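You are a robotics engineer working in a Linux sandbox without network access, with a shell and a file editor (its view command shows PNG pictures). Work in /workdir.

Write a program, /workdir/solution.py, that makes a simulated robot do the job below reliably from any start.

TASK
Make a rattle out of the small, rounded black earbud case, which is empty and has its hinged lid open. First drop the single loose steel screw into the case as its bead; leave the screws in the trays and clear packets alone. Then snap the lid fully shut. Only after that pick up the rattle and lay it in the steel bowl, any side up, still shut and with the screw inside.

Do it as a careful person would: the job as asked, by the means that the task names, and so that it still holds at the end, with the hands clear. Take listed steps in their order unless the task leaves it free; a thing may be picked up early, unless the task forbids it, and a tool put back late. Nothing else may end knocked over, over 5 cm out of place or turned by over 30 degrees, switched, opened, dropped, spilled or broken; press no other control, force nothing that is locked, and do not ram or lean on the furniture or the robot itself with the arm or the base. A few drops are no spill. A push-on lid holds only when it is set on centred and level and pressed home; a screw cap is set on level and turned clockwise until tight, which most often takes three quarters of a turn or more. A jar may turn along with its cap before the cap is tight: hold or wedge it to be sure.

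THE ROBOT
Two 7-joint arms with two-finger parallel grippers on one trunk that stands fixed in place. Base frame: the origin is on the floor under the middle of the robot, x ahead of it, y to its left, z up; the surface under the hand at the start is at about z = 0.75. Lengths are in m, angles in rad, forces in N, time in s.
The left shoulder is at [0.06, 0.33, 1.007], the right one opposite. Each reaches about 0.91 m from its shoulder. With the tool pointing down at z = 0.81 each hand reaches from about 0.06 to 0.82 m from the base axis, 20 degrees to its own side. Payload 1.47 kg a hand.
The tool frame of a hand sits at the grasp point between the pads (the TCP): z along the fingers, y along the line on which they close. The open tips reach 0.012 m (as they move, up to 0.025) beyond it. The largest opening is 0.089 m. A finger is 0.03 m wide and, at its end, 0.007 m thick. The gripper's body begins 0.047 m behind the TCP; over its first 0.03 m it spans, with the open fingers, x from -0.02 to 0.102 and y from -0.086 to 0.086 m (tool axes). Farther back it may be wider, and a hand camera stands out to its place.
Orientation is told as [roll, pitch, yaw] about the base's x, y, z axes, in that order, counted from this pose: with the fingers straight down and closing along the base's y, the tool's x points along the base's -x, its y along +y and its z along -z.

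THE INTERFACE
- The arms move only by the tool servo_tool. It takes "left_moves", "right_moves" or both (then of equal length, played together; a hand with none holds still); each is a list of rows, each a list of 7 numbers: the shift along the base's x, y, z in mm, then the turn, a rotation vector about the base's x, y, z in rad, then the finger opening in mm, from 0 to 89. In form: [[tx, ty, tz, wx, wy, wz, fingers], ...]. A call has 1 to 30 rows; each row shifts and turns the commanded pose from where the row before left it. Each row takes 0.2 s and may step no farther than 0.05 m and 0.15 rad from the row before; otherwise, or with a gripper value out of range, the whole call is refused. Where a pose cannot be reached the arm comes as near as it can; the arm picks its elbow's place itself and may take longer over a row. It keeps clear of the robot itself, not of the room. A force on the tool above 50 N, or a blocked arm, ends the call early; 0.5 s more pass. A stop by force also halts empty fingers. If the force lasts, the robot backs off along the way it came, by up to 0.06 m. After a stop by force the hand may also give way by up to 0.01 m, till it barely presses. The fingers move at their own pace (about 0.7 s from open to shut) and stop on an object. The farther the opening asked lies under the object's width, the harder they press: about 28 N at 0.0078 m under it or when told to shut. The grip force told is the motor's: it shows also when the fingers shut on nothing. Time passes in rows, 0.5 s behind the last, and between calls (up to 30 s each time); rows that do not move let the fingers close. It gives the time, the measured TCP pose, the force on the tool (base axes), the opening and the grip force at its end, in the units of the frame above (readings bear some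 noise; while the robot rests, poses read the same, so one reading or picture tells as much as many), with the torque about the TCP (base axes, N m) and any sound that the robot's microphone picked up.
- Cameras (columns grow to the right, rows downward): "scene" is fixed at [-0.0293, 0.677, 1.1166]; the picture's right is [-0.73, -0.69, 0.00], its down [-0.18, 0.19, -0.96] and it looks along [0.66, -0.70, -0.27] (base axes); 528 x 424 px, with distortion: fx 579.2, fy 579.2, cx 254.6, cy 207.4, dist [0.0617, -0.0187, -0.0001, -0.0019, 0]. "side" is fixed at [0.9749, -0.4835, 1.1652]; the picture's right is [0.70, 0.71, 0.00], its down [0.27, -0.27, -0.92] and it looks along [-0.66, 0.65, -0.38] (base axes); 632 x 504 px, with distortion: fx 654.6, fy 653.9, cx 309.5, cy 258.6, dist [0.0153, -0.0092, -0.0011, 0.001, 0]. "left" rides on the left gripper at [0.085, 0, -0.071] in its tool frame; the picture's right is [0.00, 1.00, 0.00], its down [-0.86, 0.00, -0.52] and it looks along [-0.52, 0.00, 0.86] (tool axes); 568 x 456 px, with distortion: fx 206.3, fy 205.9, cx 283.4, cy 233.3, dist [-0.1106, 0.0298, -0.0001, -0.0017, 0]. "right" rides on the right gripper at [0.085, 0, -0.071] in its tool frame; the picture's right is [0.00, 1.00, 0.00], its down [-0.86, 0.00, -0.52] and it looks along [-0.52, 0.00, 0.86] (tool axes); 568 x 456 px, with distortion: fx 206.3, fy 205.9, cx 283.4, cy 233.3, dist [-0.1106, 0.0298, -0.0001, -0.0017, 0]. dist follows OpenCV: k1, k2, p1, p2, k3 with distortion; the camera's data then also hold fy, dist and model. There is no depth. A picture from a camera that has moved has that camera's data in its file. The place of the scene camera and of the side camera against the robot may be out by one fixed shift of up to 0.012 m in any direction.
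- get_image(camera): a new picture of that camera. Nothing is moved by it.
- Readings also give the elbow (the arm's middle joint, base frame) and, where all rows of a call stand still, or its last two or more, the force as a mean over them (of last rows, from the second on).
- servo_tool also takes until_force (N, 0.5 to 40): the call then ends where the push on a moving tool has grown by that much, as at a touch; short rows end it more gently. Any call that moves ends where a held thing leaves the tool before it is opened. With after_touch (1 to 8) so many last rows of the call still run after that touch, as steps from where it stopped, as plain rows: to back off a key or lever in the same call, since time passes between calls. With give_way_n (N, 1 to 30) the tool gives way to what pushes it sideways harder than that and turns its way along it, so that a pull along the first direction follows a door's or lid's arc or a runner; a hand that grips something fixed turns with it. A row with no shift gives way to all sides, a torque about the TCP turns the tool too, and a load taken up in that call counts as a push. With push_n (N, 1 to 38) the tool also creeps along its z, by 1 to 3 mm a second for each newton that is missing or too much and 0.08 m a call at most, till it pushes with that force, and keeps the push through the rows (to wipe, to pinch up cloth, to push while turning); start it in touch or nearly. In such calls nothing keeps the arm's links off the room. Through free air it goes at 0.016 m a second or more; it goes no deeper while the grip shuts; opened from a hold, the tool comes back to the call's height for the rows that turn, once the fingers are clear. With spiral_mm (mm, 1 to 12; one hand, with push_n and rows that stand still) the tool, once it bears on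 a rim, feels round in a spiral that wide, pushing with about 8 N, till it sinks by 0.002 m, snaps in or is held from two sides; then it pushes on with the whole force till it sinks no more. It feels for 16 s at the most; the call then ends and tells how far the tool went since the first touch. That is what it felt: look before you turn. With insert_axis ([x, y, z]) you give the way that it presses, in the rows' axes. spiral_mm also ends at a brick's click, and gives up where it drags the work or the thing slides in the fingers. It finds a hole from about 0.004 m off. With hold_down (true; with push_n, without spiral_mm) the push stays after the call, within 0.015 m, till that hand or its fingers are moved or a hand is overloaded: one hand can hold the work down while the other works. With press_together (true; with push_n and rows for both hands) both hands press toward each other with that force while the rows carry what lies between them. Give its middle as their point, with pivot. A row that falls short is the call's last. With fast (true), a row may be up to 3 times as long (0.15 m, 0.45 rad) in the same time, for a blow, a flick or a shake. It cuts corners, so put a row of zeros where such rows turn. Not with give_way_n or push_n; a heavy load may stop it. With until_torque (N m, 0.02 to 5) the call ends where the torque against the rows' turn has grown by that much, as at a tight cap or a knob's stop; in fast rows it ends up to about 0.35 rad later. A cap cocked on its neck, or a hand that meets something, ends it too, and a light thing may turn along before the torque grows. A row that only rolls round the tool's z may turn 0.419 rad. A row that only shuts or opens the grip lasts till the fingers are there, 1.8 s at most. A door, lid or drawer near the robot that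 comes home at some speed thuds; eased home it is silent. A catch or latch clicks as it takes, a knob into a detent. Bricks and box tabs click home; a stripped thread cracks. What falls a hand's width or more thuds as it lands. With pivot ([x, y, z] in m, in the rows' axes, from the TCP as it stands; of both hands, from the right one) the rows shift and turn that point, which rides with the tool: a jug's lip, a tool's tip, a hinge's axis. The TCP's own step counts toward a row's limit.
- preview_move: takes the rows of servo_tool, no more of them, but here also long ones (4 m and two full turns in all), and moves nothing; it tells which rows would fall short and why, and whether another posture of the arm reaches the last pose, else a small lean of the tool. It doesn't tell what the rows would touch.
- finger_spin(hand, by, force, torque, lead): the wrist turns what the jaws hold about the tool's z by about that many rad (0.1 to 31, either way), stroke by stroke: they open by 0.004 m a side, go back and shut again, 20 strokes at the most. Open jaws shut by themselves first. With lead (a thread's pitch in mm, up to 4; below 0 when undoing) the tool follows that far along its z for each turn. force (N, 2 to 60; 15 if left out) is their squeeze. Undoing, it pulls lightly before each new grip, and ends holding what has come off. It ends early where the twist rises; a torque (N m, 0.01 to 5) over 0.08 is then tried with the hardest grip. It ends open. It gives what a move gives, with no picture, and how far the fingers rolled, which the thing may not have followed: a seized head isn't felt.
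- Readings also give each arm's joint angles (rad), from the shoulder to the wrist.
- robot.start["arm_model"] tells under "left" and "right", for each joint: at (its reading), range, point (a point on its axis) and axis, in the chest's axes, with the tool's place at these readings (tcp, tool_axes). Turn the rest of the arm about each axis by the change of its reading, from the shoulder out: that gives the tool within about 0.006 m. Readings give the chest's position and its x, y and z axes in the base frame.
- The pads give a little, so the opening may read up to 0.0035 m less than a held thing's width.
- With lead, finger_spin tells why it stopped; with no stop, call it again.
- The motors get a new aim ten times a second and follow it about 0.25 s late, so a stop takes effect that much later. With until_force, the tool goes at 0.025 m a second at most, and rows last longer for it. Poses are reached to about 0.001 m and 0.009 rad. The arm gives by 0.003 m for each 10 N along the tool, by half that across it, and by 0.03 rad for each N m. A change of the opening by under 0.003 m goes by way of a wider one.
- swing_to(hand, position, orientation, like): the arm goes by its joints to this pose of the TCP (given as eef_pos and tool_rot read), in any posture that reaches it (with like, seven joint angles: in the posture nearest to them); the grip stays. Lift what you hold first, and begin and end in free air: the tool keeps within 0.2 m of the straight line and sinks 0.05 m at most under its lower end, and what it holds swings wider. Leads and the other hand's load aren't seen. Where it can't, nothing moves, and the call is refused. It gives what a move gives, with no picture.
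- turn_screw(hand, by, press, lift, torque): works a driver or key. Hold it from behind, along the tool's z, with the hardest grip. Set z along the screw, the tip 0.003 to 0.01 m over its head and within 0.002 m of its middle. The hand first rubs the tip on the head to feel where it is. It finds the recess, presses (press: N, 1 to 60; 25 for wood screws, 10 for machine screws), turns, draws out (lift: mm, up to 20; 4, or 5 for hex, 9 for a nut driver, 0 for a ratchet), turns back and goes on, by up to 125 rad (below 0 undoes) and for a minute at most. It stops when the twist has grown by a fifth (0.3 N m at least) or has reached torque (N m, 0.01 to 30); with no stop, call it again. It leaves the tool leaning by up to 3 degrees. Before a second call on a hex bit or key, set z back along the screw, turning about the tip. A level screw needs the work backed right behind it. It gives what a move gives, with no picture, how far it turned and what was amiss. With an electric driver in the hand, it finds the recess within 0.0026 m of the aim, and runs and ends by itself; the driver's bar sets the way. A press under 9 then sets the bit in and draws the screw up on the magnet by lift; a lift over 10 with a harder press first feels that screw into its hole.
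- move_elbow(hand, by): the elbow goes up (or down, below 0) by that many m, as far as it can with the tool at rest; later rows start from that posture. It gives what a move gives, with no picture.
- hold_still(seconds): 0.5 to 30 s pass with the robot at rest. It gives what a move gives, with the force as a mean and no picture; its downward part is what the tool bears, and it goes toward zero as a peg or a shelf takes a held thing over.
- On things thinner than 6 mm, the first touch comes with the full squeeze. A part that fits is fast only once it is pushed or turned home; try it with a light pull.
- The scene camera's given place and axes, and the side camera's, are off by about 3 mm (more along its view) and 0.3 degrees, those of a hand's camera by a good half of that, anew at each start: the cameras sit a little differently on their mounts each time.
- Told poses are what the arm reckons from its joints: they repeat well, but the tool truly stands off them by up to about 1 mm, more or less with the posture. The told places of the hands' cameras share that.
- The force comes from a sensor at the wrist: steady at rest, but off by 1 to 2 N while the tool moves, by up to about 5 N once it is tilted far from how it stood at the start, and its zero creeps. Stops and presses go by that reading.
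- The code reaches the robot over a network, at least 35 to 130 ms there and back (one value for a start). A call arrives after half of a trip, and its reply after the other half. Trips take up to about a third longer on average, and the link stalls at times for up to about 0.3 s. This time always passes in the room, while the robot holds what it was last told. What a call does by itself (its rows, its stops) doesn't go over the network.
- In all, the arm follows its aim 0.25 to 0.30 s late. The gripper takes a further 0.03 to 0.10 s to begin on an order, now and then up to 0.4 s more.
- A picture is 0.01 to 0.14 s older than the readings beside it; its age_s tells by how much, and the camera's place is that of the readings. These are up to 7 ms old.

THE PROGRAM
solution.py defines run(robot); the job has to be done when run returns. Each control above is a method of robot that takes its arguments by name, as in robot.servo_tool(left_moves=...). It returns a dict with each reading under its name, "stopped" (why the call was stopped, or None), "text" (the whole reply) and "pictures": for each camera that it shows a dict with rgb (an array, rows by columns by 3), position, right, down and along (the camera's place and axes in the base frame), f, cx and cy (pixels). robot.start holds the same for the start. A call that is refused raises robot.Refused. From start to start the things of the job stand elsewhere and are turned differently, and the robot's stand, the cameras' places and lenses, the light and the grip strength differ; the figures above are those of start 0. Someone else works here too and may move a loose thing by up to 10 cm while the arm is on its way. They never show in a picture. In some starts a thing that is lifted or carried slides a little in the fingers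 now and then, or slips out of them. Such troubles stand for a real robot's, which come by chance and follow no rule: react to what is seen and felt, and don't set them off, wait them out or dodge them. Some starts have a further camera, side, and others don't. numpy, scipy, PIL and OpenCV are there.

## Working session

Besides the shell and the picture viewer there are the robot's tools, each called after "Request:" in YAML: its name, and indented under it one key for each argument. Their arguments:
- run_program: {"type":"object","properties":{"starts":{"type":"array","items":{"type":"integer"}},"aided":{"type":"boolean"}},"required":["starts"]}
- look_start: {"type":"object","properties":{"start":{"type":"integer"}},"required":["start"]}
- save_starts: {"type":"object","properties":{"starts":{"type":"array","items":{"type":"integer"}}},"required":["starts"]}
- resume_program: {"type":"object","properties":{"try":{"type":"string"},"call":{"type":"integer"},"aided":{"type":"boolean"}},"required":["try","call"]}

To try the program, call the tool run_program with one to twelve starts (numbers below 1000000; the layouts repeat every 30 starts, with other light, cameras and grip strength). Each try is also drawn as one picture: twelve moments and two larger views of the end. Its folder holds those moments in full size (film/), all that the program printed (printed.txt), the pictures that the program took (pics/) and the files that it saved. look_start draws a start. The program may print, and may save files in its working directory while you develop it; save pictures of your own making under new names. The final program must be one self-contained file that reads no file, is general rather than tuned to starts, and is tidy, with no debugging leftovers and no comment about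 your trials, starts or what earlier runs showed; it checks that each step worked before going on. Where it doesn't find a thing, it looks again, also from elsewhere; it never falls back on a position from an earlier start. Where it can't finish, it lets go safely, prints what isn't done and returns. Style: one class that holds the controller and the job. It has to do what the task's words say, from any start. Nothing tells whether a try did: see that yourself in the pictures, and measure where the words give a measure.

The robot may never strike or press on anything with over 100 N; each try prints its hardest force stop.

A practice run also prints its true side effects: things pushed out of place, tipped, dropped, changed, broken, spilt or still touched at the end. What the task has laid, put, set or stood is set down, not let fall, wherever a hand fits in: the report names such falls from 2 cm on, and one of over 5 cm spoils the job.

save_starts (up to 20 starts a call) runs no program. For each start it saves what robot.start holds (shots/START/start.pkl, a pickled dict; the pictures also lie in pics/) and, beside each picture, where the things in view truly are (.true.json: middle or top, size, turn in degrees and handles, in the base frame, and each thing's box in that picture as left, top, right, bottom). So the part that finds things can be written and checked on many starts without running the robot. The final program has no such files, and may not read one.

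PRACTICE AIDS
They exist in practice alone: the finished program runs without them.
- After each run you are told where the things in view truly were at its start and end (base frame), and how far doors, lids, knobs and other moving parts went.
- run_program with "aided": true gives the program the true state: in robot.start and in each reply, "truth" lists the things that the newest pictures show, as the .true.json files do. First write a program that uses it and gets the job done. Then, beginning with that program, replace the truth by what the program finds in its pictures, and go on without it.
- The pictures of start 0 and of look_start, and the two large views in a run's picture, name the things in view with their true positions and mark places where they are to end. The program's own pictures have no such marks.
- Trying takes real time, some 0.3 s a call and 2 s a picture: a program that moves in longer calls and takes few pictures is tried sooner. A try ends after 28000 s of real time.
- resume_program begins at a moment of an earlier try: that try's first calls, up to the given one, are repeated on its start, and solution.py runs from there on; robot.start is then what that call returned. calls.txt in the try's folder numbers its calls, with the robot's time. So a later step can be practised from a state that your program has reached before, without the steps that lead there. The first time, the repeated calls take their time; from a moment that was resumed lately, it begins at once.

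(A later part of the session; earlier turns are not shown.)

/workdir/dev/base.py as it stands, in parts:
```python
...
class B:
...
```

```bash
cd /workdir; ls runs/003_start1 runs/003_start1/pics; cut -c1-420 runs/003_start1/printed.txt
```

```text
runs/003_start1:
calls.txt
film
film.png
pics
printed.txt
solution.py

runs/003_start1/pics:
000_left.json
000_left.png
000_right.json
000_right.png
000_scene.json
000_scene.png
000_side.json
000_side.png
002_right.json
002_right.png
004_right.json
004_right.png
006_right.json
006_right.png
009_right.json
009_right.png
011_right.json
011_right.png
013_right.json
013_right.png
016_right.json
016_right.png
017_scene.json
017_scene.png
018_side.json
018_side.png
021_right.json
021_right.png
025_right.json
025_right.png
030_right.json
030_right.png
034_right.json
034_right.png
039_right.json
039_right.png
044_right.json
044_right.png
048_right.json
048_right.png
052_left.json
052_left.png
054_left.json
054_left.png
{'screw': {'name': 'screw', 'centre': [0.35, 0.04, 0.752], 'size': [0.018, 0.006, 0.005], 'yaw': -75.0, 'tilt': 5, 'foot_top_z': [0.749, 0.755]}, 'earbud case': {'name': 'earbud case', 'centre': [0.499, -0.067, 0.76], 'size': [0.056, 0.042, 0.015], 'yaw': -42.0, 'tilt': 2, 'foot_top_z': [0.752, 0.769]}, 'earbud case lid': {'name': 'earbud case lid', 'centre': [0.52, -0.044, 0.789], 'handles': [[0.522, -0.044, 0.809]]
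right t 2.0 pos [0.4983, -0.0666, 0.9509] want [ 0.499 -0.067  0.95 ] rot [0.0, 0.002, 0.839] F [-0.5, -0.1, 0.0] gap 0.0887 0.2 stop None pics [] J [2.519, -0.506, -1.778, 1.876, -0.532, 1.206, -3.06]
right t 3.2 pos [0.4993, -0.0675, 0.8798] want [ 0.499 -0.067  0.88 ] rot [0.0, 0.0, 0.836] F [-0.2, -0.4, -0.1] gap 0.0887 0.0 stop None pics [] J [2.538, -0.735, -1.784, 1.953, -0.799, 1.152, -2.896]
right t 4.2 pos [0.4988, -0.0675, 0.8394] want [ 0.499 -0.067  0.84 ] rot [0.0, 0.002, 0.836] F [-0.1, 0.0, -0.1] gap 0.0887 0.1 stop None pics [] J [2.581, -0.785, -1.862, 1.984, -0.874, 1.082, -2.855]
clock: 4.2
left_eef_pos: [0.4444, 0.1278, 1.031]
left_tool_rot: [0.0, 0.0, -0.002]
left_wrist_force: [0.5, -0.5, -0.1]
left_ft_torque: [0.07, 0.06, 0.0]
left_finger_gap: 0.0887
left_grip_force: 0.1
left_joint angles: [0.956, -0.166, -0.438, 2.018, -0.073, 1.274, -2.597]
left_elbow: [0.0771, 0.3439, 1.3041]
right_eef_pos: [0.4988, -0.0675, 0.8394]
right_tool_rot: [0.0, 0.002, 0.836]
right_wrist_force: [-0.1, 0.0, -0.1]
right_ft_torque: [0.0, -0.02, 0.0]
right_finger_gap: 0.0887
right_grip_force: 0.1
right_joint angles: [2.581, -0.785, -1.862, 1.984, -0.874, 1.082, -2.855]
right_elbow: [0.271, -0.4029, 1.2039]
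right joints allow a turn about the tool's z of: [6.283, -0.349]
chest position: [0.0, -0.0001, 1.007]
chest axes: [[1.0, 0.0, 0.0], [0.0, 1.0, 0.0], [0.0, 0.0, 1.0]]
dict_keys(['stopped', 'text', 'taken', 'truth', 'pictures']) taken
right t 5.2 pos [0.5262, -0.0373, 0.85] want [ 0.5258 -0.0373  0.85  ] rot [0.002, 0.002, 0.836] F [0.3, -0.5, 0.0] gap 0.0887 0.1 stop None pics [] J [2.721, -0.857, -1.901, 1.805, -0.888, 1.171, -2.861]
right t 6.3 pos [0.5551, -0.0032, 0.8499] want [ 0.5559 -0.0038  0.85  ] rot [0.002, 0.0, 0.847] F [-0.3, -0.3, -0.1] gap 0.0887 0.0 stop None pics [] J [2.869, -0.977, -1.92, 1.595, -0.953, 1.269, -2.869]
right t 8.6 pos [0.4736, -0.0968, 0.8512] want [ 0.4722 -0.0967  0.85  ] rot [-0.003, -0.004, 0.836] F [0.0, -0.2, 0.0] gap 0.0887 0.1 stop None pics [] J [2.377, -0.812, -1.689, 2.121, -0.932, 1.121, -2.819]
right t 10.9 pos [0.5169, -0.0474, 0.8278] want [ 0.5233 -0.04    0.8254] rot [-0.006, 0.473, 0.834] F [-0.1, -0.4, 0.0] gap 0.0887 0.1 stop None pics [] J [3.06, -1.288, -1.751, 1.234, -1.114, 1.957, -2.841]
right t 12.4 pos [0.4981, -0.0667, 0.8803] want [ 0.499 -0.067  0.88 ] rot [0.004, 0.0, 0.839] F [-0.4, -0.2, -0.1] gap 0.0887 0.0 stop None pics [] J [2.512, -1.241, -1.471, 1.909, -1.223, 1.55, -2.69]
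right t 15.4 pos [0.4994, -0.067, 0.8597] want [ 0.499 -0.067  0.86 ] rot [-0.003, -0.001, -0.735] F [-0.3, -0.2, 0.0] gap 0.0887 0.1 stop None pics [] J [2.512, -1.086, -1.611, 1.934, -1.124, 1.374, -1.157]
right t 17.3 pos [0.3998, -0.2002, 0.8597] want [ 0.4  -0.2   0.86] rot [0.005, -0.001, 0.009] F [-0.5, -0.1, 0.3] gap 0.0 20.5 stop None pics [] J [1.888, -1.251, -1.323, 2.47, -1.182, 1.464, -1.915]
right t 18.1 pos [0.4004, -0.2004, 0.8596] want None rot [0.003, 0.0, 0.005] F [0.0, -0.2, 0.0] gap 0.0 21.8 stop None pics [] J [1.892, -1.25, -1.325, 2.464, -1.18, 1.466, -1.911]
right t 19.5 pos [0.3799, -0.1495, 0.8002] want [ 0.38 -0.15  0.8 ] rot [-0.002, 0.004, -0.004] F [-0.4, 0.1, 0.2] gap 0.0 20.9 stop None pics [] J [2.079, -1.237, -1.511, 2.492, -1.316, 1.344, -1.73]
right t 20.3 pos [0.3802, -0.1501, 0.8005] want None rot [0.002, 0.002, -0.003] F [0.0, -0.1, 0.0] gap 0.0 20.9 stop None pics [] J [2.073, -1.239, -1.51, 2.492, -1.316, 1.344, -1.731]
right t 22.6 pos [0.38, -0.15, 0.7745] want [ 0.38 -0.15  0.75] rot [0.0, 0.002, -0.003] F [-0.3, -0.3, 0.7] gap 0.0 21.2 stop stopped in row 9 (right hand): the force on the tool changed by as much as was asked; the commanded pose now lies on the row's line, as far along as the tool got pics [] J [2.096, -1.241, -1.593, 2.498, -1.384, 1.295, -1.716]
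clock: 22.6
left_eef_pos: [0.4445, 0.128, 1.031]
left_tool_rot: [0.0, 0.0, 0.0]
left_wrist_force: [0.1, -0.3, -0.1]
left_ft_torque: [0.06, 0.01, -0.01]
left_finger_gap: 0.0887
left_grip_force: 0.0
left_joint angles: [0.955, -0.166, -0.436, 2.018, -0.073, 1.274, -2.597]
left_elbow: [0.0771, 0.3439, 1.3041]
right_eef_pos: [0.38, -0.15, 0.7745]
right_tool_rot: [0.0, 0.002, -0.003]
right_wrist_force: [-0.3, -0.3, 0.7]
right_ft_torque: [0.03, -0.02, 0.0]
right_finger_gap: 0.0
right_grip_force: 21.2
right_joint angles: [2.096, -1.241, -1.593, 2.498, -1.384, 1.295, -1.716]
right_elbow: [0.2451, -0.544, 1.1011]
right joints allow a turn about the tool's z of: [5.411, -1.222]
chest position: [0.0, -0.0001, 1.007]
chest axes: [[1.0, 0.0, 0.0], [0.0, 1.0, 0.0], [0.0, 0.0, 1.0]]
stopped in row 9 (right hand): the force on the tool changed by as much as was asked; the commanded pose now lies on the row's line, as far along as the tool got
right t 24.0 pos [0.3799, -0.15, 0.7998] want [ 0.38 -0.15  0.8 ] rot [0.001, 0.0, 0.005] F [-0.3, -0.2, -0.2] gap 0.01 0.0 stop None pics [] J [2.072, -1.222, -1.515, 2.498, -1.312, 1.325, -1.742]
right t 24.8 pos [0.3799, -0.15, 0.7998] want None rot [0.001, 0.0, 0.005] F [-0.1, -0.3, -0.2] gap 0.01 0.1 stop None pics [] J [2.072, -1.222, -1.515, 2.498, -1.312, 1.325, -1.742]
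right t 27.0 pos [0.3801, -0.1501, 0.7753] want [ 0.38 -0.15  0.75] rot [0.001, 0.0, 0.005] F [-0.3, -0.2, 0.6] gap 0.01 0.0 stop stopped in row 8 (right hand): the force on the tool changed by as much as was asked; the commanded pose now lies on the row's line, as far along as the tool got pics [] J [2.093, -1.241, -1.592, 2.499, -1.384, 1.293, -1.724]
clock: 27.0
left_eef_pos: [0.4445, 0.1279, 1.031]
left_tool_rot: [0.0, 0.0, 0.0]
left_wrist_force: [0.3, -0.2, -0.5]
left_ft_torque: [0.03, 0.05, -0.01]
left_finger_gap: 0.0887
left_grip_force: 0.0
left_joint angles: [0.955, -0.166, -0.436, 2.018, -0.073, 1.274, -2.597]
left_elbow: [0.0771, 0.3439, 1.3041]
right_eef_pos: [0.3801, -0.1501, 0.7753]
right_tool_rot: [0.001, 0.0, 0.005]
right_wrist_force: [-0.3, -0.2, 0.6]
right_ft_torque: [0.02, -0.02, 0.0]
right_finger_gap: 0.01
right_grip_force: 0.0
right_joint angles: [2.093, -1.241, -1.592, 2.499, -1.384, 1.293, -1.724]
right_elbow: [0.244, -0.5442, 1.1009]
right joints allow a turn about the tool's z of: [5.411, -1.222]
chest position: [0.0, -0.0001, 1.007]
chest axes: [[1.0, 0.0, 0.0], [0.0, 1.0, 0.0], [0.0, 0.0, 1.0]]
stopped in row 8 (right hand): the force on the tool changed by as much as was asked; the commanded pose now lies on the row's line, as far along as the tool got
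right t 27.9 pos [0.3802, -0.1503, 0.7998] want [ 0.38 -0.15  0.8 ] rot [0.004, -0.002, -0.004] F [0.0, -0.3, 0.0] gap 0.02 0.0 stop None pics [] J [2.068, -1.22, -1.515, 2.499, -1.314, 1.321, -1.733]
right t 28.6 pos [0.3801, -0.1502, 0.7998] want None rot [0.002, 0.0, -0.004] F [0.0, -0.4, -0.1] gap 0.02 0.0 stop None pics [] J [2.07, -1.22, -1.515, 2.498, -1.312, 1.323, -1.733]
right t 30.9 pos [0.3803, -0.1501, 0.7753] want [ 0.38 -0.15  0.75] rot [0.002, 0.0, -0.004] F [-0.3, -0.1, 0.5] gap 0.02 0.0 stop stopped in row 8 (right hand): the force on the tool changed by as much as was asked; the commanded pose now lies on the row's line, as far along as the tool got pics [] J [2.093, -1.223, -1.595, 2.501, -1.375, 1.278, -1.719]
clock: 30.9
left_eef_pos: [0.4445, 0.1279, 1.031]
left_tool_rot: [0.0, 0.0, 0.0]
left_wrist_force: [0.2, 0.1, 0.1]
left_ft_torque: [-0.01, 0.04, -0.01]
left_finger_gap: 0.0887
left_grip_force: 0.1
left_joint angles: [0.955, -0.166, -0.436, 2.018, -0.073, 1.274, -2.597]
left_elbow: [0.0771, 0.3439, 1.3041]
right_eef_pos: [0.3803, -0.1501, 0.7753]
right_tool_rot: [0.002, 0.0, -0.004]
right_wrist_force: [-0.3, -0.1, 0.5]
right_ft_torque: [0.02, -0.03, 0.02]
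right_finger_gap: 0.02
right_grip_force: 0.0
right_joint angles: [2.093, -1.223, -1.595, 2.501, -1.375, 1.278, -1.719]
right_elbow: [0.2429, -0.5428, 1.1061]
right joints allow a turn about the tool's z of: [5.411, -1.222]
chest position: [0.0, -0.0001, 1.007]
chest axes: [[1.0, 0.0, 0.0], [0.0, 1.0, 0.0], [0.0, 0.0, 1.0]]
stopped in row 8 (right hand): the force on the tool changed by as much as was asked; the commanded pose now lies on the row's line, as far along as the tool got
right t 31.9 pos [0.3791, -0.1505, 0.8002] want [ 0.38 -0.15  0.8 ] rot [0.0, 0.0, -0.002] F [-0.2, -0.2, -0.2] gap 0.05 0.1 stop None pics [] J [2.068, -1.204, -1.517, 2.499, -1.302, 1.311, -1.738]
right t 32.6 pos [0.3791, -0.1503, 0.8002] want None rot [-0.002, 0.002, -0.002] F [0.0, -0.1, -0.2] gap 0.05 0.0 stop None pics [] J [2.072, -1.203, -1.517, 2.498, -1.3, 1.312, -1.738]
right t 35.0 pos [0.3803, -0.15, 0.7728] want [ 0.38 -0.15  0.75] rot [-0.002, 0.0, -0.002] F [-0.5, -0.3, 0.8] gap 0.05 0.2 stop stopped in row 9 (right hand): the force on the tool changed by as much as was asked; the commanded pose now lies on the row's line, as far along as the tool got pics [] J [2.1, -1.22, -1.602, 2.498, -1.379, 1.276, -1.719]
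clock: 35.0
left_eef_pos: [0.4445, 0.1279, 1.031]
left_tool_rot: [0.0, 0.0, 0.0]
left_wrist_force: [0.2, -0.1, 0.1]
left_ft_torque: [0.01, 0.03, -0.01]
left_finger_gap: 0.0887
left_grip_force: 0.1
left_joint angles: [0.955, -0.166, -0.436, 2.018, -0.073, 1.274, -2.597]
left_elbow: [0.0771, 0.3439, 1.3041]
right_eef_pos: [0.3803, -0.15, 0.7728]
right_tool_rot: [-0.002, 0.0, -0.002]
right_wrist_force: [-0.5, -0.3, 0.8]
right_ft_torque: [0.06, -0.04, 0.01]
right_finger_gap: 0.05
right_grip_force: 0.2
right_joint angles: [2.1, -1.22, -1.602, 2.498, -1.379, 1.276, -1.719]
right_elbow: [0.2439, -0.5419, 1.1059]
right joints allow a turn about the tool's z of: [5.411, -1.222]
chest position: [0.0, -0.0001, 1.007]
chest axes: [[1.0, 0.0, 0.0], [0.0, 1.0, 0.0], [0.0, 0.0, 1.0]]
stopped in row 9 (right hand): the force on the tool changed by as much as was asked; the commanded pose now lies on the row's line, as far along as the tool got
right t 35.8 pos [0.3803, -0.1503, 0.8006] want [ 0.38 -0.15  0.8 ] rot [0.0, 0.0, -0.002] F [-0.2, -0.2, -0.1] gap 0.0887 0.0 stop None pics [] J [2.072, -1.201, -1.515, 2.496, -1.3, 1.311, -1.74]
right t 36.6 pos [0.3803, -0.1503, 0.8002] want None rot [-0.002, 0.002, -0.002] F [-0.2, 0.1, -0.3] gap 0.0887 0.0 stop None pics [] J [2.073, -1.201, -1.517, 2.494, -1.3, 1.311, -1.74]
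right t 39.5 pos [0.3799, -0.1492, 0.7623] want [ 0.38 -0.15  0.75] rot [-0.002, 0.0, -0.002] F [-0.2, -0.2, 0.6] gap 0.0887 0.2 stop stopped in row 12 (right hand): the force on the tool changed by as much as was asked; the commanded pose now lies on the row's line, as far along as the tool got pics [] J [2.114, -1.206, -1.642, 2.498, -1.4, 1.241, -1.712]
clock: 39.5
left_eef_pos: [0.4445, 0.1279, 1.031]
left_tool_rot: [0.0, 0.0, 0.0]
left_wrist_force: [0.2, 0.0, -0.2]
left_ft_torque: [0.0, 0.03, -0.01]
left_finger_gap: 0.0887
left_grip_force: 0.0
left_joint angles: [0.955, -0.166, -0.436, 2.018, -0.073, 1.274, -2.597]
left_elbow: [0.0771, 0.3439, 1.3041]
right_eef_pos: [0.3799, -0.1492, 0.7623]
right_tool_rot: [-0.002, 0.0, -0.002]
right_wrist_force: [-0.2, -0.2, 0.6]
right_ft_torque: [0.04, -0.04, 0.01]
right_finger_gap: 0.0887
right_grip_force: 0.2
right_joint angles: [2.114, -1.206, -1.642, 2.498, -1.4, 1.241, -1.712]
right_elbow: [0.2471, -0.5379, 1.1079]
right joints allow a turn about the tool's z of: [5.411, -1.222]
chest position: [0.0, -0.0001, 1.007]
chest axes: [[1.0, 0.0, 0.0], [0.0, 1.0, 0.0], [0.0, 0.0, 1.0]]
stopped in row 12 (right hand): the force on the tool changed by as much as was asked; the commanded pose now lies on the row's line, as far along as the tool got
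right t 41.8 pos [0.4, -0.3002, 1.0001] want [ 0.4 -0.3  1. ] rot [0.0, -0.002, 0.007] F [0.0, 0.1, 0.1] gap 0.0887 0.1 stop None pics [] J [1.62, -1.223, -0.949, 2.293, -0.894, 1.758, -2.199]
left t 43.4 pos [0.3498, 0.04, 0.8993] want [0.35 0.04 0.9 ] rot [0.002, 0.0, 0.0] F [0.0, -0.1, 0.1] gap 0.0887 0.0 stop None pics [] J [1.052, -0.112, -0.262, 2.367, -0.04, 0.885, -2.325]
left t 44.4 pos [0.3505, 0.0398, 0.8203] want [0.35 0.04 0.82] rot [0.002, 0.002, 0.0] F [0.6, -0.6, -0.1] gap 0.0887 0.0 stop None pics [] J [1.038, 0.059, -0.253, 2.447, 0.026, 0.641, -2.377]
left t 45.7 pos [0.3495, 0.0405, 0.9202] want [0.35 0.04 0.92] rot [-0.005, -0.005, 0.0] F [0.4, -0.1, -0.3] gap 0.0887 0.1 stop None pics [] J [1.023, -0.15, -0.23, 2.344, -0.042, 0.937, -2.323]
[0.599, -0.117, 0.78] 48 {'stopped': None, 'text': 'every row is in reach', 'every row is in reach': '', 'truth': [{'name': 'screw', 'centre': [0.35, 0.04, 0.752], 'size': [0.018, 0.006, 0.005], 'yaw': -75.0, 'tilt': 5, 'foot_top_z': [0.749, 0.755]}, {'name': 'earbud case', 'centre': [0.499, -0.067, 0.76], 'size': [0.056, 0.042, 0.015], 'yaw': -42.0, 'tilt': 2, 'foot_top_z': [0.752, 0.769]}, {'name': 'earbud case lid
[0.599, -0.117, 0.78] -42 {'stopped': None, 'text': 'every row is in reach', 'every row is in reach': '', 'truth': [{'name': 'screw', 'centre': [0.35, 0.04, 0.752], 'size': [0.018, 0.006, 0.005], 'yaw': -75.0, 'tilt': 5, 'foot_top_z': [0.749, 0.755]}, {'name': 'earbud case', 'centre': [0.499, -0.067, 0.76], 'size': [0.056, 0.042, 0.015], 'yaw': -42.0, 'tilt': 2, 'foot_top_z': [0.752, 0.769]}, {'name': 'earbud case li
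[0.599, -0.117, 0.78] -132 {'stopped': None, 'text': 'left hand would fall short: row 2, 3 (row 2: joint 7 at its end (1 is at the shoulder); short by 0.028 m and 0.192 rad; another posture of the arm reaches the last pose)', 'left hand would fall short': 'row 2, 3 (row 2: joint 7 at its end (1 is at the shoulder); short by 0.028 m and 0.192 rad; another posture of the arm reaches the last pose)', 'truth': [{'name': 
[0.599, -0.117, 0.78] 138 {'stopped': None, 'text': 'every row is in reach', 'every row is in reach': '', 'truth': [{'name': 'screw', 'centre': [0.35, 0.04, 0.752], 'size': [0.018, 0.006, 0.005], 'yaw': -75.0, 'tilt': 5, 'foot_top_z': [0.749, 0.755]}, {'name': 'earbud case', 'centre': [0.499, -0.067, 0.76], 'size': [0.056, 0.042, 0.015], 'yaw': -42.0, 'tilt': 2, 'foot_top_z': [0.752, 0.769]}, {'name': 'earbud case li
[0.599, -0.117, 0.9] 48 {'stopped': None, 'text': 'every row is in reach', 'every row is in reach': '', 'truth': [{'name': 'screw', 'centre': [0.35, 0.04, 0.752], 'size': [0.018, 0.006, 0.005], 'yaw': -75.0, 'tilt': 5, 'foot_top_z': [0.749, 0.755]}, {'name': 'earbud case', 'centre': [0.499, -0.067, 0.76], 'size': [0.056, 0.042, 0.015], 'yaw': -42.0, 'tilt': 2, 'foot_top_z': [0.752, 0.769]}, {'name': 'earbud case lid'
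[0.599, -0.117, 0.9] -42 {'stopped': None, 'text': 'every row is in reach', 'every row is in reach': '', 'truth': [{'name': 'screw', 'centre': [0.35, 0.04, 0.752], 'size': [0.018, 0.006, 0.005], 'yaw': -75.0, 'tilt': 5, 'foot_top_z': [0.749, 0.755]}, {'name': 'earbud case', 'centre': [0.499, -0.067, 0.76], 'size': [0.056, 0.042, 0.015], 'yaw': -42.0, 'tilt': 2, 'foot_top_z': [0.752, 0.769]}, {'name': 'earbud case lid
[0.599, -0.117, 0.9] -132 {'stopped': None, 'text': 'left hand would fall short: row 2, 3 (row 2: joint 7 at its end (1 is at the shoulder); short by 0.027 m and 0.209 rad; another posture of the arm reaches the last pose)', 'left hand would fall short': 'row 2, 3 (row 2: joint 7 at its end (1 is at the shoulder); short by 0.027 m and 0.209 rad; another posture of the arm reaches the last pose)', 'truth': [{'name': '
[0.599, -0.117, 0.9] 138 {'stopped': None, 'text': 'every row is in reach', 'every row is in reach': '', 'truth': [{'name': 'screw', 'centre': [0.35, 0.04, 0.752], 'size': [0.018, 0.006, 0.005], 'yaw': -75.0, 'tilt': 5, 'foot_top_z': [0.749, 0.755]}, {'name': 'earbud case', 'centre': [0.499, -0.067, 0.76], 'size': [0.056, 0.042, 0.015], 'yaw': -42.0, 'tilt': 2, 'foot_top_z': [0.752, 0.769]}, {'name': 'earbud case lid
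[0.549, -0.167, 0.78] 48 {'stopped': None, 'text': 'every row is in reach', 'every row is in reach': '', 'truth': [{'name': 'screw', 'centre': [0.35, 0.04, 0.752], 'size': [0.018, 0.006, 0.005], 'yaw': -75.0, 'tilt': 5, 'foot_top_z': [0.749, 0.755]}, {'name': 'earbud case', 'centre': [0.499, -0.067, 0.76], 'size': [0.056, 0.042, 0.015], 'yaw': -42.0, 'tilt': 2, 'foot_top_z': [0.752, 0.769]}, {'name': 'earbud case lid
[0.549, -0.167, 0.78] -42 {'stopped': None, 'text': 'every row is in reach', 'every row is in reach': '', 'truth': [{'name': 'screw', 'centre': [0.35, 0.04, 0.752], 'size': [0.018, 0.006, 0.005], 'yaw': -75.0, 'tilt': 5, 'foot_top_z': [0.749, 0.755]}, {'name': 'earbud case', 'centre': [0.499, -0.067, 0.76], 'size': [0.056, 0.042, 0.015], 'yaw': -42.0, 'tilt': 2, 'foot_top_z': [0.752, 0.769]}, {'name': 'earbud case li
[0.549, -0.167, 0.78] -132 {'stopped': None, 'text': 'left hand would fall short: row 2, 3 (row 2: joint 7 at its end (1 is at the shoulder); short by 0.019 m and 0.14 rad; another posture of the arm reaches the last pose)', 'left hand would fall short': 'row 2, 3 (row 2: joint 7 at its end (1 is at the shoulder); short by 0.019 m and 0.14 rad; another posture of the arm reaches the last pose)', 'truth': [{'name': 's
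[0.549, -0.167, 0.78] 138 {'stopped': None, 'text': 'every row is in reach', 'every row is in reach': '', 'truth': [{'name': 'screw', 'centre': [0.35, 0.04, 0.752], 'size': [0.018, 0.006, 0.005], 'yaw': -75.0, 'tilt': 5, 'foot_top_z': [0.749, 0.755]}, {'name': 'earbud case', 'centre': [0.499, -0.067, 0.76], 'size': [0.056, 0.042, 0.015], 'yaw': -42.0, 'tilt': 2, 'foot_top_z': [0.752, 0.769]}, {'name': 'earbud case li
[0.62, -0.14, 0.78] 48 {'stopped': None, 'text': 'left hand would fall short: row 2 (row 2: the arm is stretched; short by 0.008 m and 0.017 rad; no clear posture reaches the last pose from here; it does with the tool turned by [-0.175, -0.192, 0.0] rad about the base axes)', 'left hand would fall short': 'row 2 (row 2: the arm is stretched; short by 0.008 m and 0.017 rad; no clear posture reaches the last pose from 
[0.62, -0.14, 0.78] -42 {'stopped': None, 'text': 'left hand would fall short: row 2 (row 2: joint 7 at its end (1 is at the shoulder); short by 0.009 m and 0.017 rad; no clear posture reaches the last pose from here; it does with the tool turned by [-0.175, -0.192, 0.0] rad about the base axes)', 'left hand would fall short': 'row 2 (row 2: joint 7 at its end (1 is at the shoulder); short by 0.009 m and 0.017 rad; n
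[0.62, -0.14, 0.78] -132 {'stopped': None, 'text': 'left hand would fall short: row 2, 3 (row 2: joint 7 at its end (1 is at the shoulder); short by 0.034 m and 0.227 rad; no clear posture reaches the last pose from here; it does with the tool turned by [-0.175, -0.192, 0.0] rad about the base axes)', 'left hand would fall short': 'row 2, 3 (row 2: joint 7 at its end (1 is at the shoulder); short by 0.034 m and 0.227
[0.62, -0.14, 0.78] 138 {'stopped': None, 'text': 'left hand would fall short: row 3 (row 3: the arm is stretched; short by 0.007 m and 0.035 rad; no clear posture reaches the last pose from here; it does with the tool turned by [-0.175, -0.192, 0.0] rad about the base axes)', 'left hand would fall short': 'row 3 (row 3: the arm is stretched; short by 0.007 m and 0.035 rad; no clear posture reaches the last pose from
[0.65, -0.15, 0.78] 48 {'stopped': None, 'text': 'left hand would fall short: row 2 (row 2: the arm is stretched; short by 0.04 m and 0.087 rad; no clear posture reaches the last pose from here; it does with the tool turned by [-0.349, -0.384, 0.0] rad about the base axes)', 'left hand would fall short': 'row 2 (row 2: the arm is stretched; short by 0.04 m and 0.087 rad; no clear posture reaches the last pose from he
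[0.65, -0.15, 0.78] -42 {'stopped': None, 'text': 'left hand would fall short: row 2 (row 2: joint 7 at its end (1 is at the shoulder); short by 0.041 m and 0.07 rad; no clear posture reaches the last pose from here; it does with the tool turned by [-0.349, -0.384, 0.0] rad about the base axes)', 'left hand would fall short': 'row 2 (row 2: joint 7 at its end (1 is at the shoulder); short by 0.041 m and 0.07 rad; no 
[0.65, -0.15, 0.78] -132 {'stopped': None, 'text': 'left hand would fall short: row 2, 3 (row 2: joint 7 at its end (1 is at the shoulder); short by 0.042 m and 0.244 rad; no clear posture reaches the last pose from here; it does with the tool turned by [-0.349, -0.384, 0.0] rad about the base axes)', 'left hand would fall short': 'row 2, 3 (row 2: joint 7 at its end (1 is at the shoulder); short by 0.042 m and 0.244
[0.65, -0.15, 0.78] 138 {'stopped': None, 'text': 'left hand would fall short: row 3 (row 3: the arm is stretched; short by 0.039 m and 0.244 rad; no clear posture reaches the last pose from here; it does with the tool turned by [-0.349, -0.384, 0.0] rad about the base axes)', 'left hand would fall short': 'row 3 (row 3: the arm is stretched; short by 0.039 m and 0.244 rad; no clear posture reaches the last pose from
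```

View /workdir/runs/003_start1/film.png

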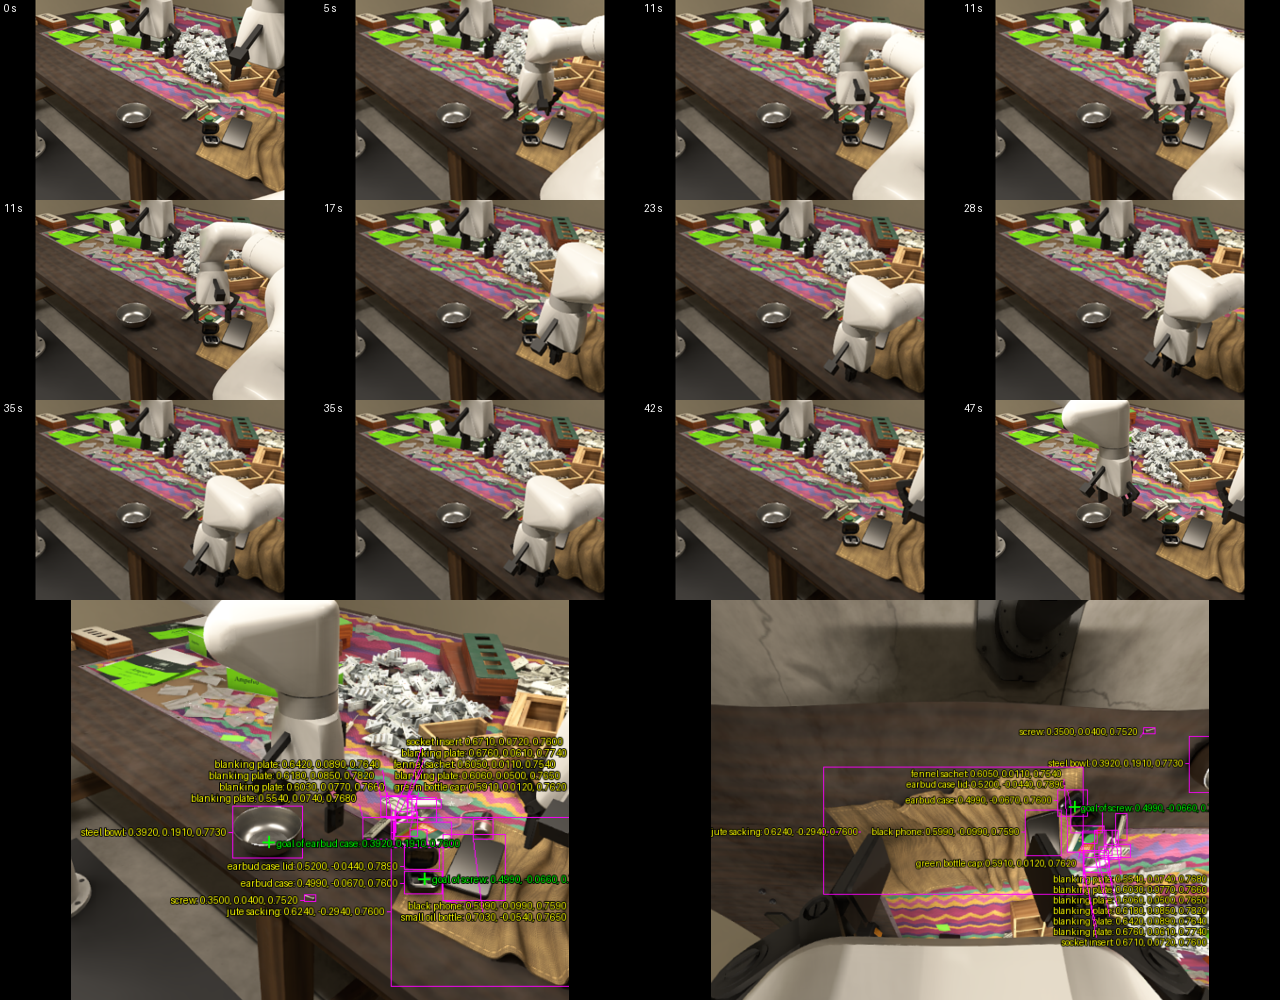

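```bash
cd /workdir; cat > dev/mont.py <<'E'
import sys,cv2,numpy as np,os,glob
# usage: mont.py out cols scale gamma files...
out,cols,sc,g=sys.argv[1],int(sys.argv[2]),float(sys.argv[3]),float(sys.argv[4])
ims=[]
for f in sys.argv[5:]:
    im=cv2.imread(f); im=cv2.resize(im,(int(568*sc),int(456*sc)),interpolation=cv2.INTER_CUBIC if sc>1 else cv2.INTER_AREA)
    im=(255*(im/255.)**g).astype(np.uint8)
    cv2.putText(im,f.split('/')[-3][:16]+' '+os.path.basename(f)[:-4],(5,18),0,.55,(0,255,255),2); ims.append(im)
while len(ims)%cols: ims.append(ims[0]*0)
cv2.imwrite(out,np.vstack([np.hstack(ims[k:k+cols]) for k in range(0,len(ims),cols)]))
E
python3 dev/mont.py pics/a.png 3 1.1 0.8 runs/003_start1/pics/{002,004,006,009,011,013,016,021,034}_right.png;  python3 dev/mont.py pics/b.png 2 1.3 1 runs/003_start1/pics/{052,054}_left.png
```

```text
(no output)
```

View /workdir/pics/a.png

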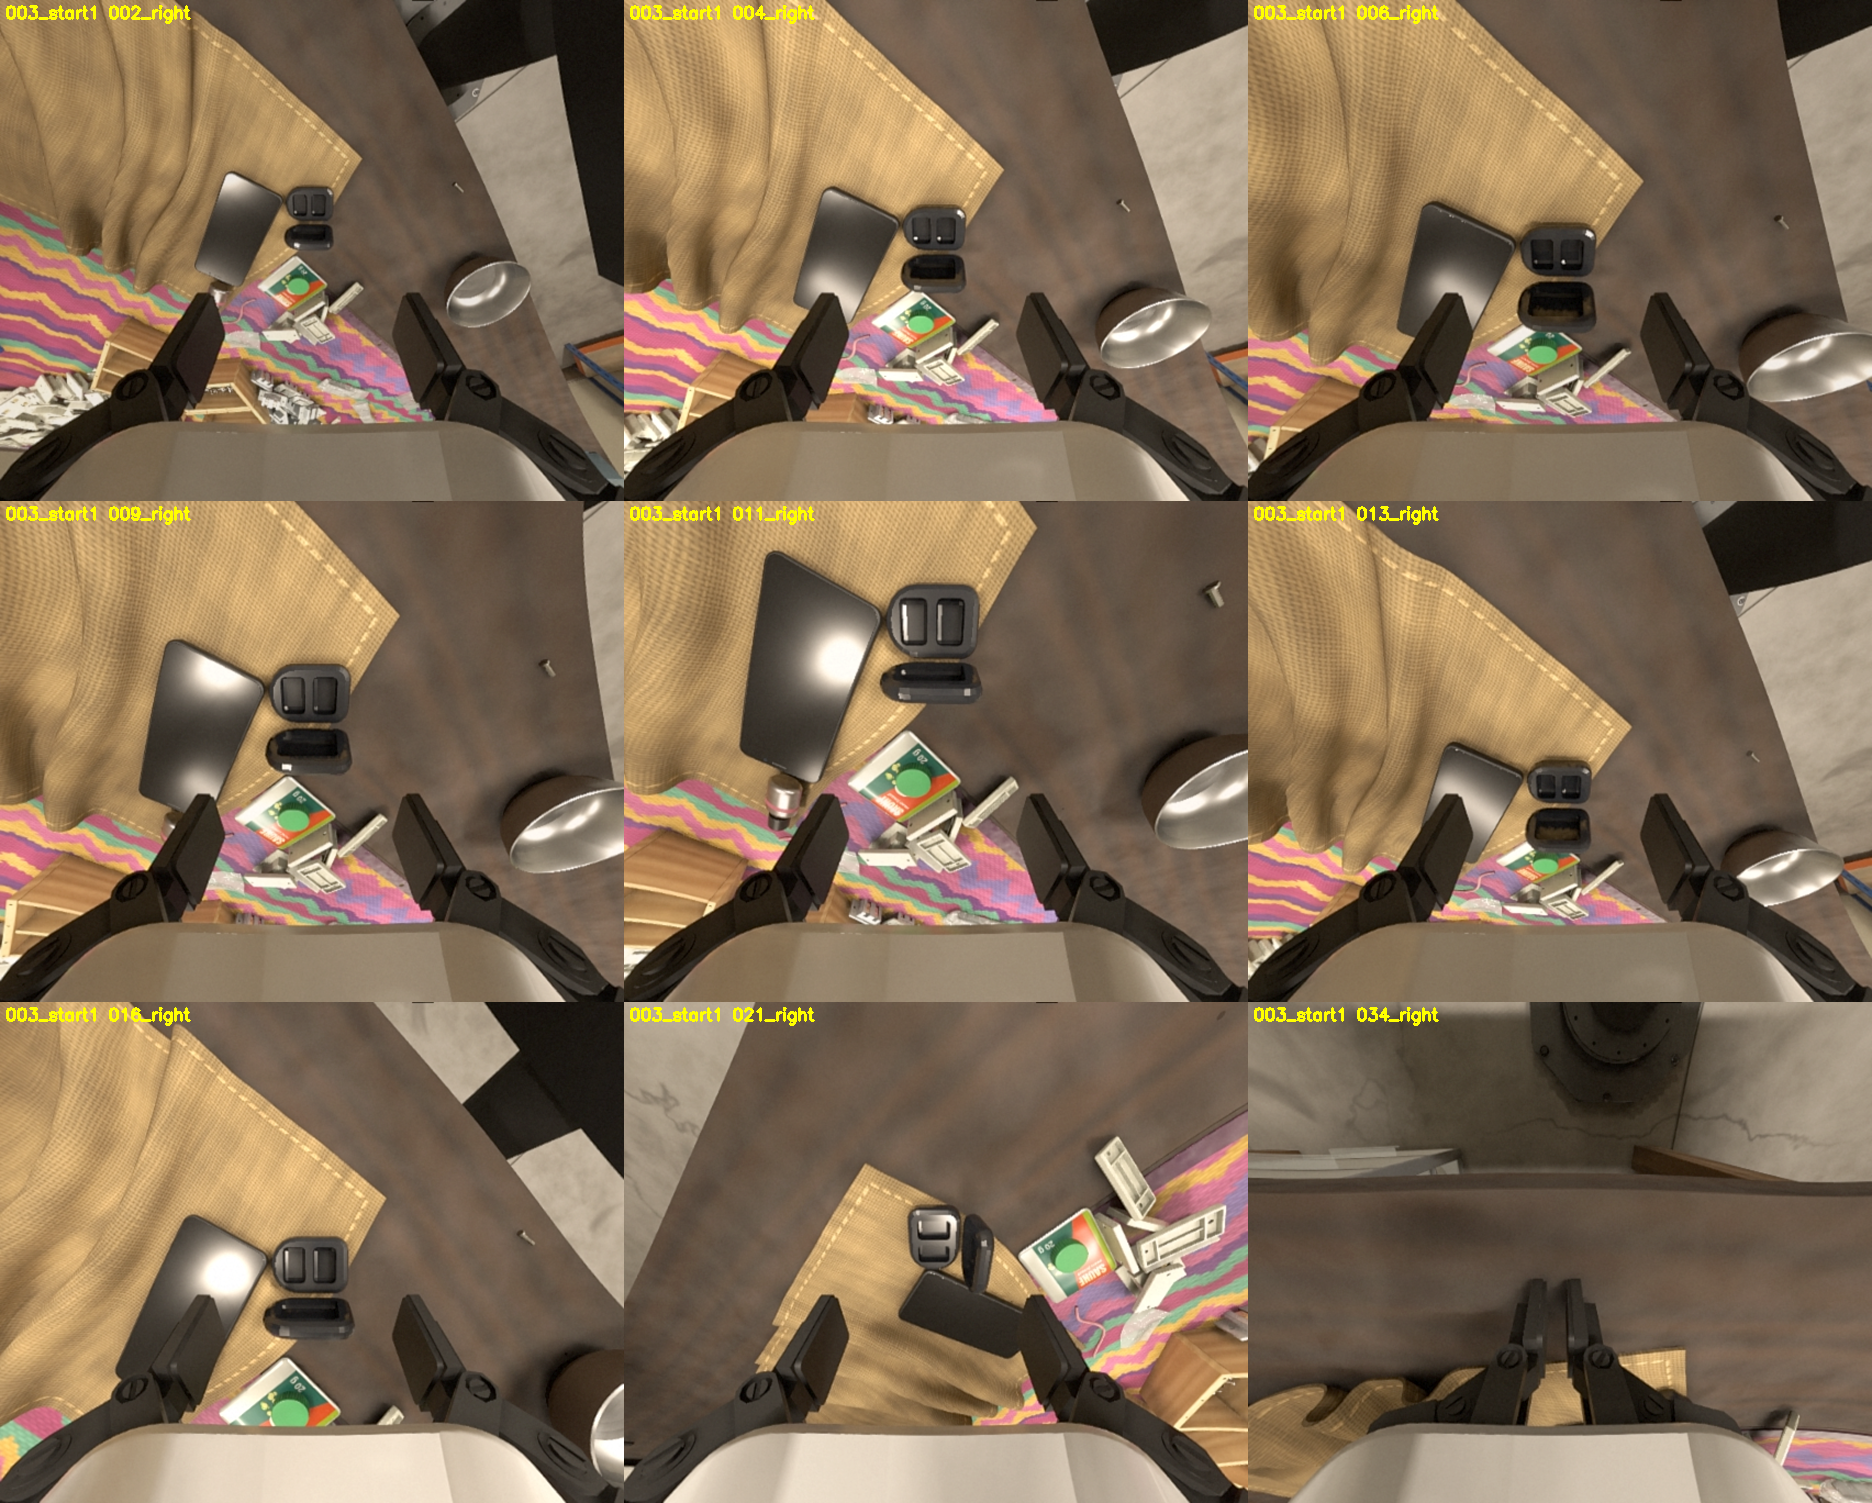

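View /workdir/pics/b.png

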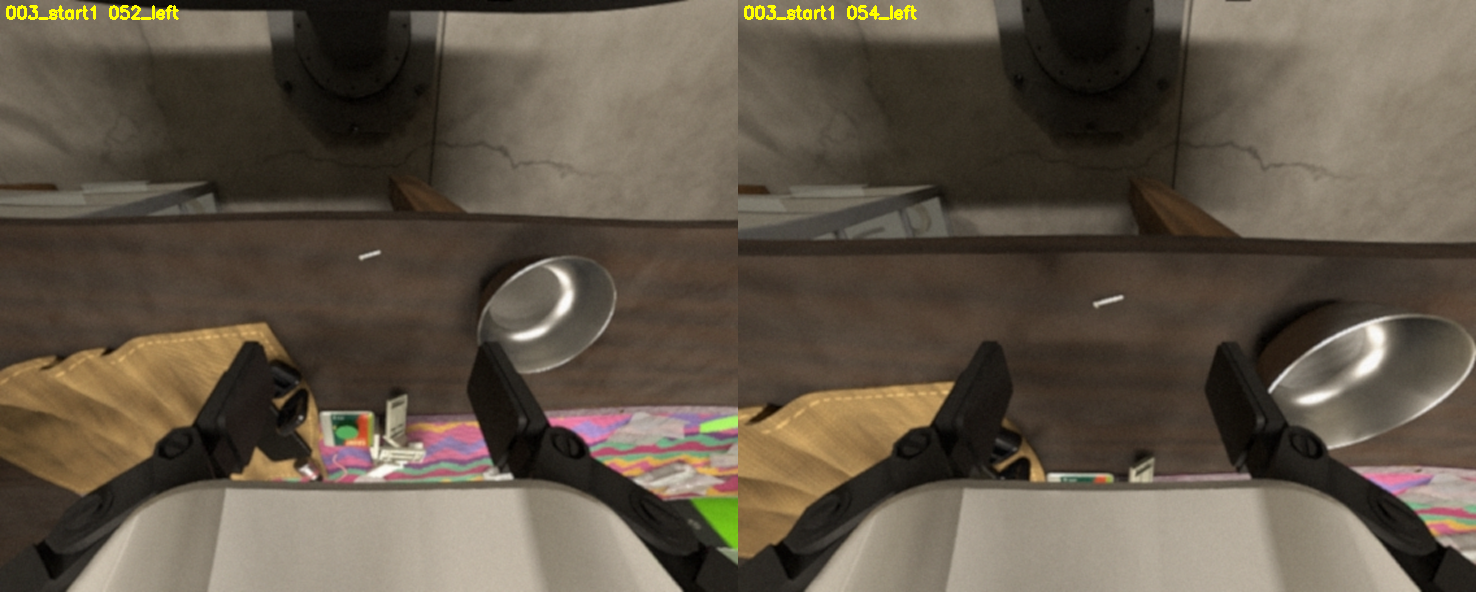

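```bash
cd /workdir; cat > dev/geo.py <<'E'
import json,cv2,numpy as np
def load(f):
    f=f[:-4] if f.endswith('.png') else f
    p=json.load(open(f+'.json')); p={k:(np.array(v) if isinstance(v,list) else v) for k,v in p.items()}
    p['rgb']=cv2.imread(f+'.png')[...,::-1].copy(); return p
def project(p,X):
    d=np.asarray(X,float)-p['position']
    z=d@p['along']; x=d@p['right']/z; y=d@p['down']/z
    k1,k2,p1,p2,k3=p['dist']; r2=x*x+y*y; g=1+r2*(k1+r2*(k2+r2*k3))
    return np.stack([p['cx']+p['f']*(x*g+2*p1*x*y+p2*(r2+2*x*x)),p['cy']+p['fy']*(y*g+p1*(r2+2*y*y)+2*p2*x*y)],-1)
def rect(p,o,U,V,half,res):
    a=np.arange(-half,half+1e-9,res); A,B=np.meshgrid(a,-a)
    X=o+A[...,None]*U+B[...,None]*V
    uv=project(p,X).astype(np.float32)
    return cv2.remap(p['rgb'],uv[...,0],uv[...,1],cv2.INTER_CUBIC)
def grid(im,half,res,step=0.01):
    n=im.shape[0]; c=n//2
    for k in range(-int(half/step+1e-6),int(half/step+1e-6)+1):
      for j in range(-int(half/step+1e-6),int(half/step+1e-6)+1):
        cv2.drawMarker(im,(int(c+k*step/res),int(c+j*step/res)),(255,0,0) if k*j==0 else (0,255,0),cv2.MARKER_CROSS,5)
    return im
E
python3 - <<'E'
import sys; sys.path.insert(0,'dev')
from geo import *
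a=np.radians(-42); U=np.array([np.cos(a),np.sin(a),0]); V=np.array([-np.sin(a),np.cos(a),0])
ims=[]
for n in ('011','016','021'):
    p=load(f'runs/003_start1/pics/{n}_right')
    im=rect(p,np.array([0.499,-0.067,0.768]),U,V,0.04,0.000125)
    im=(255*(im/255.)**0.6).astype(np.uint8); ims.append(grid(im,0.04,0.000125))
ims2=[]
W=V*np.cos(np.radians(80))+np.array([0,0,1])*np.sin(np.radians(80))
for n in ('006','013'):
    p=load(f'runs/003_start1/pics/{n}_right')
    im=rect(p,np.array([0.513,-0.051,0.768])+0.02*W,U,W,0.04,0.000125)
    im=(255*(im/255.)**0.6).astype(np.uint8); ims2.append(grid(im,0.04,0.000125))
p=load('shots/16/pics/000_side')
im=rect(p,np.array([0.599,-0.117,0.768])+0.01*V+[0,0,.01],V,np.array([0,0,1.]),0.04,0.000125)
im=(255*(im/255.)**0.6).astype(np.uint8); ims2.append(grid(im,0.04,0.000125))
cv2.imwrite('pics/a.png',np.vstack([np.hstack(ims),np.hstack(ims2)])[...,::-1])
E
```

```text
(no output)
```

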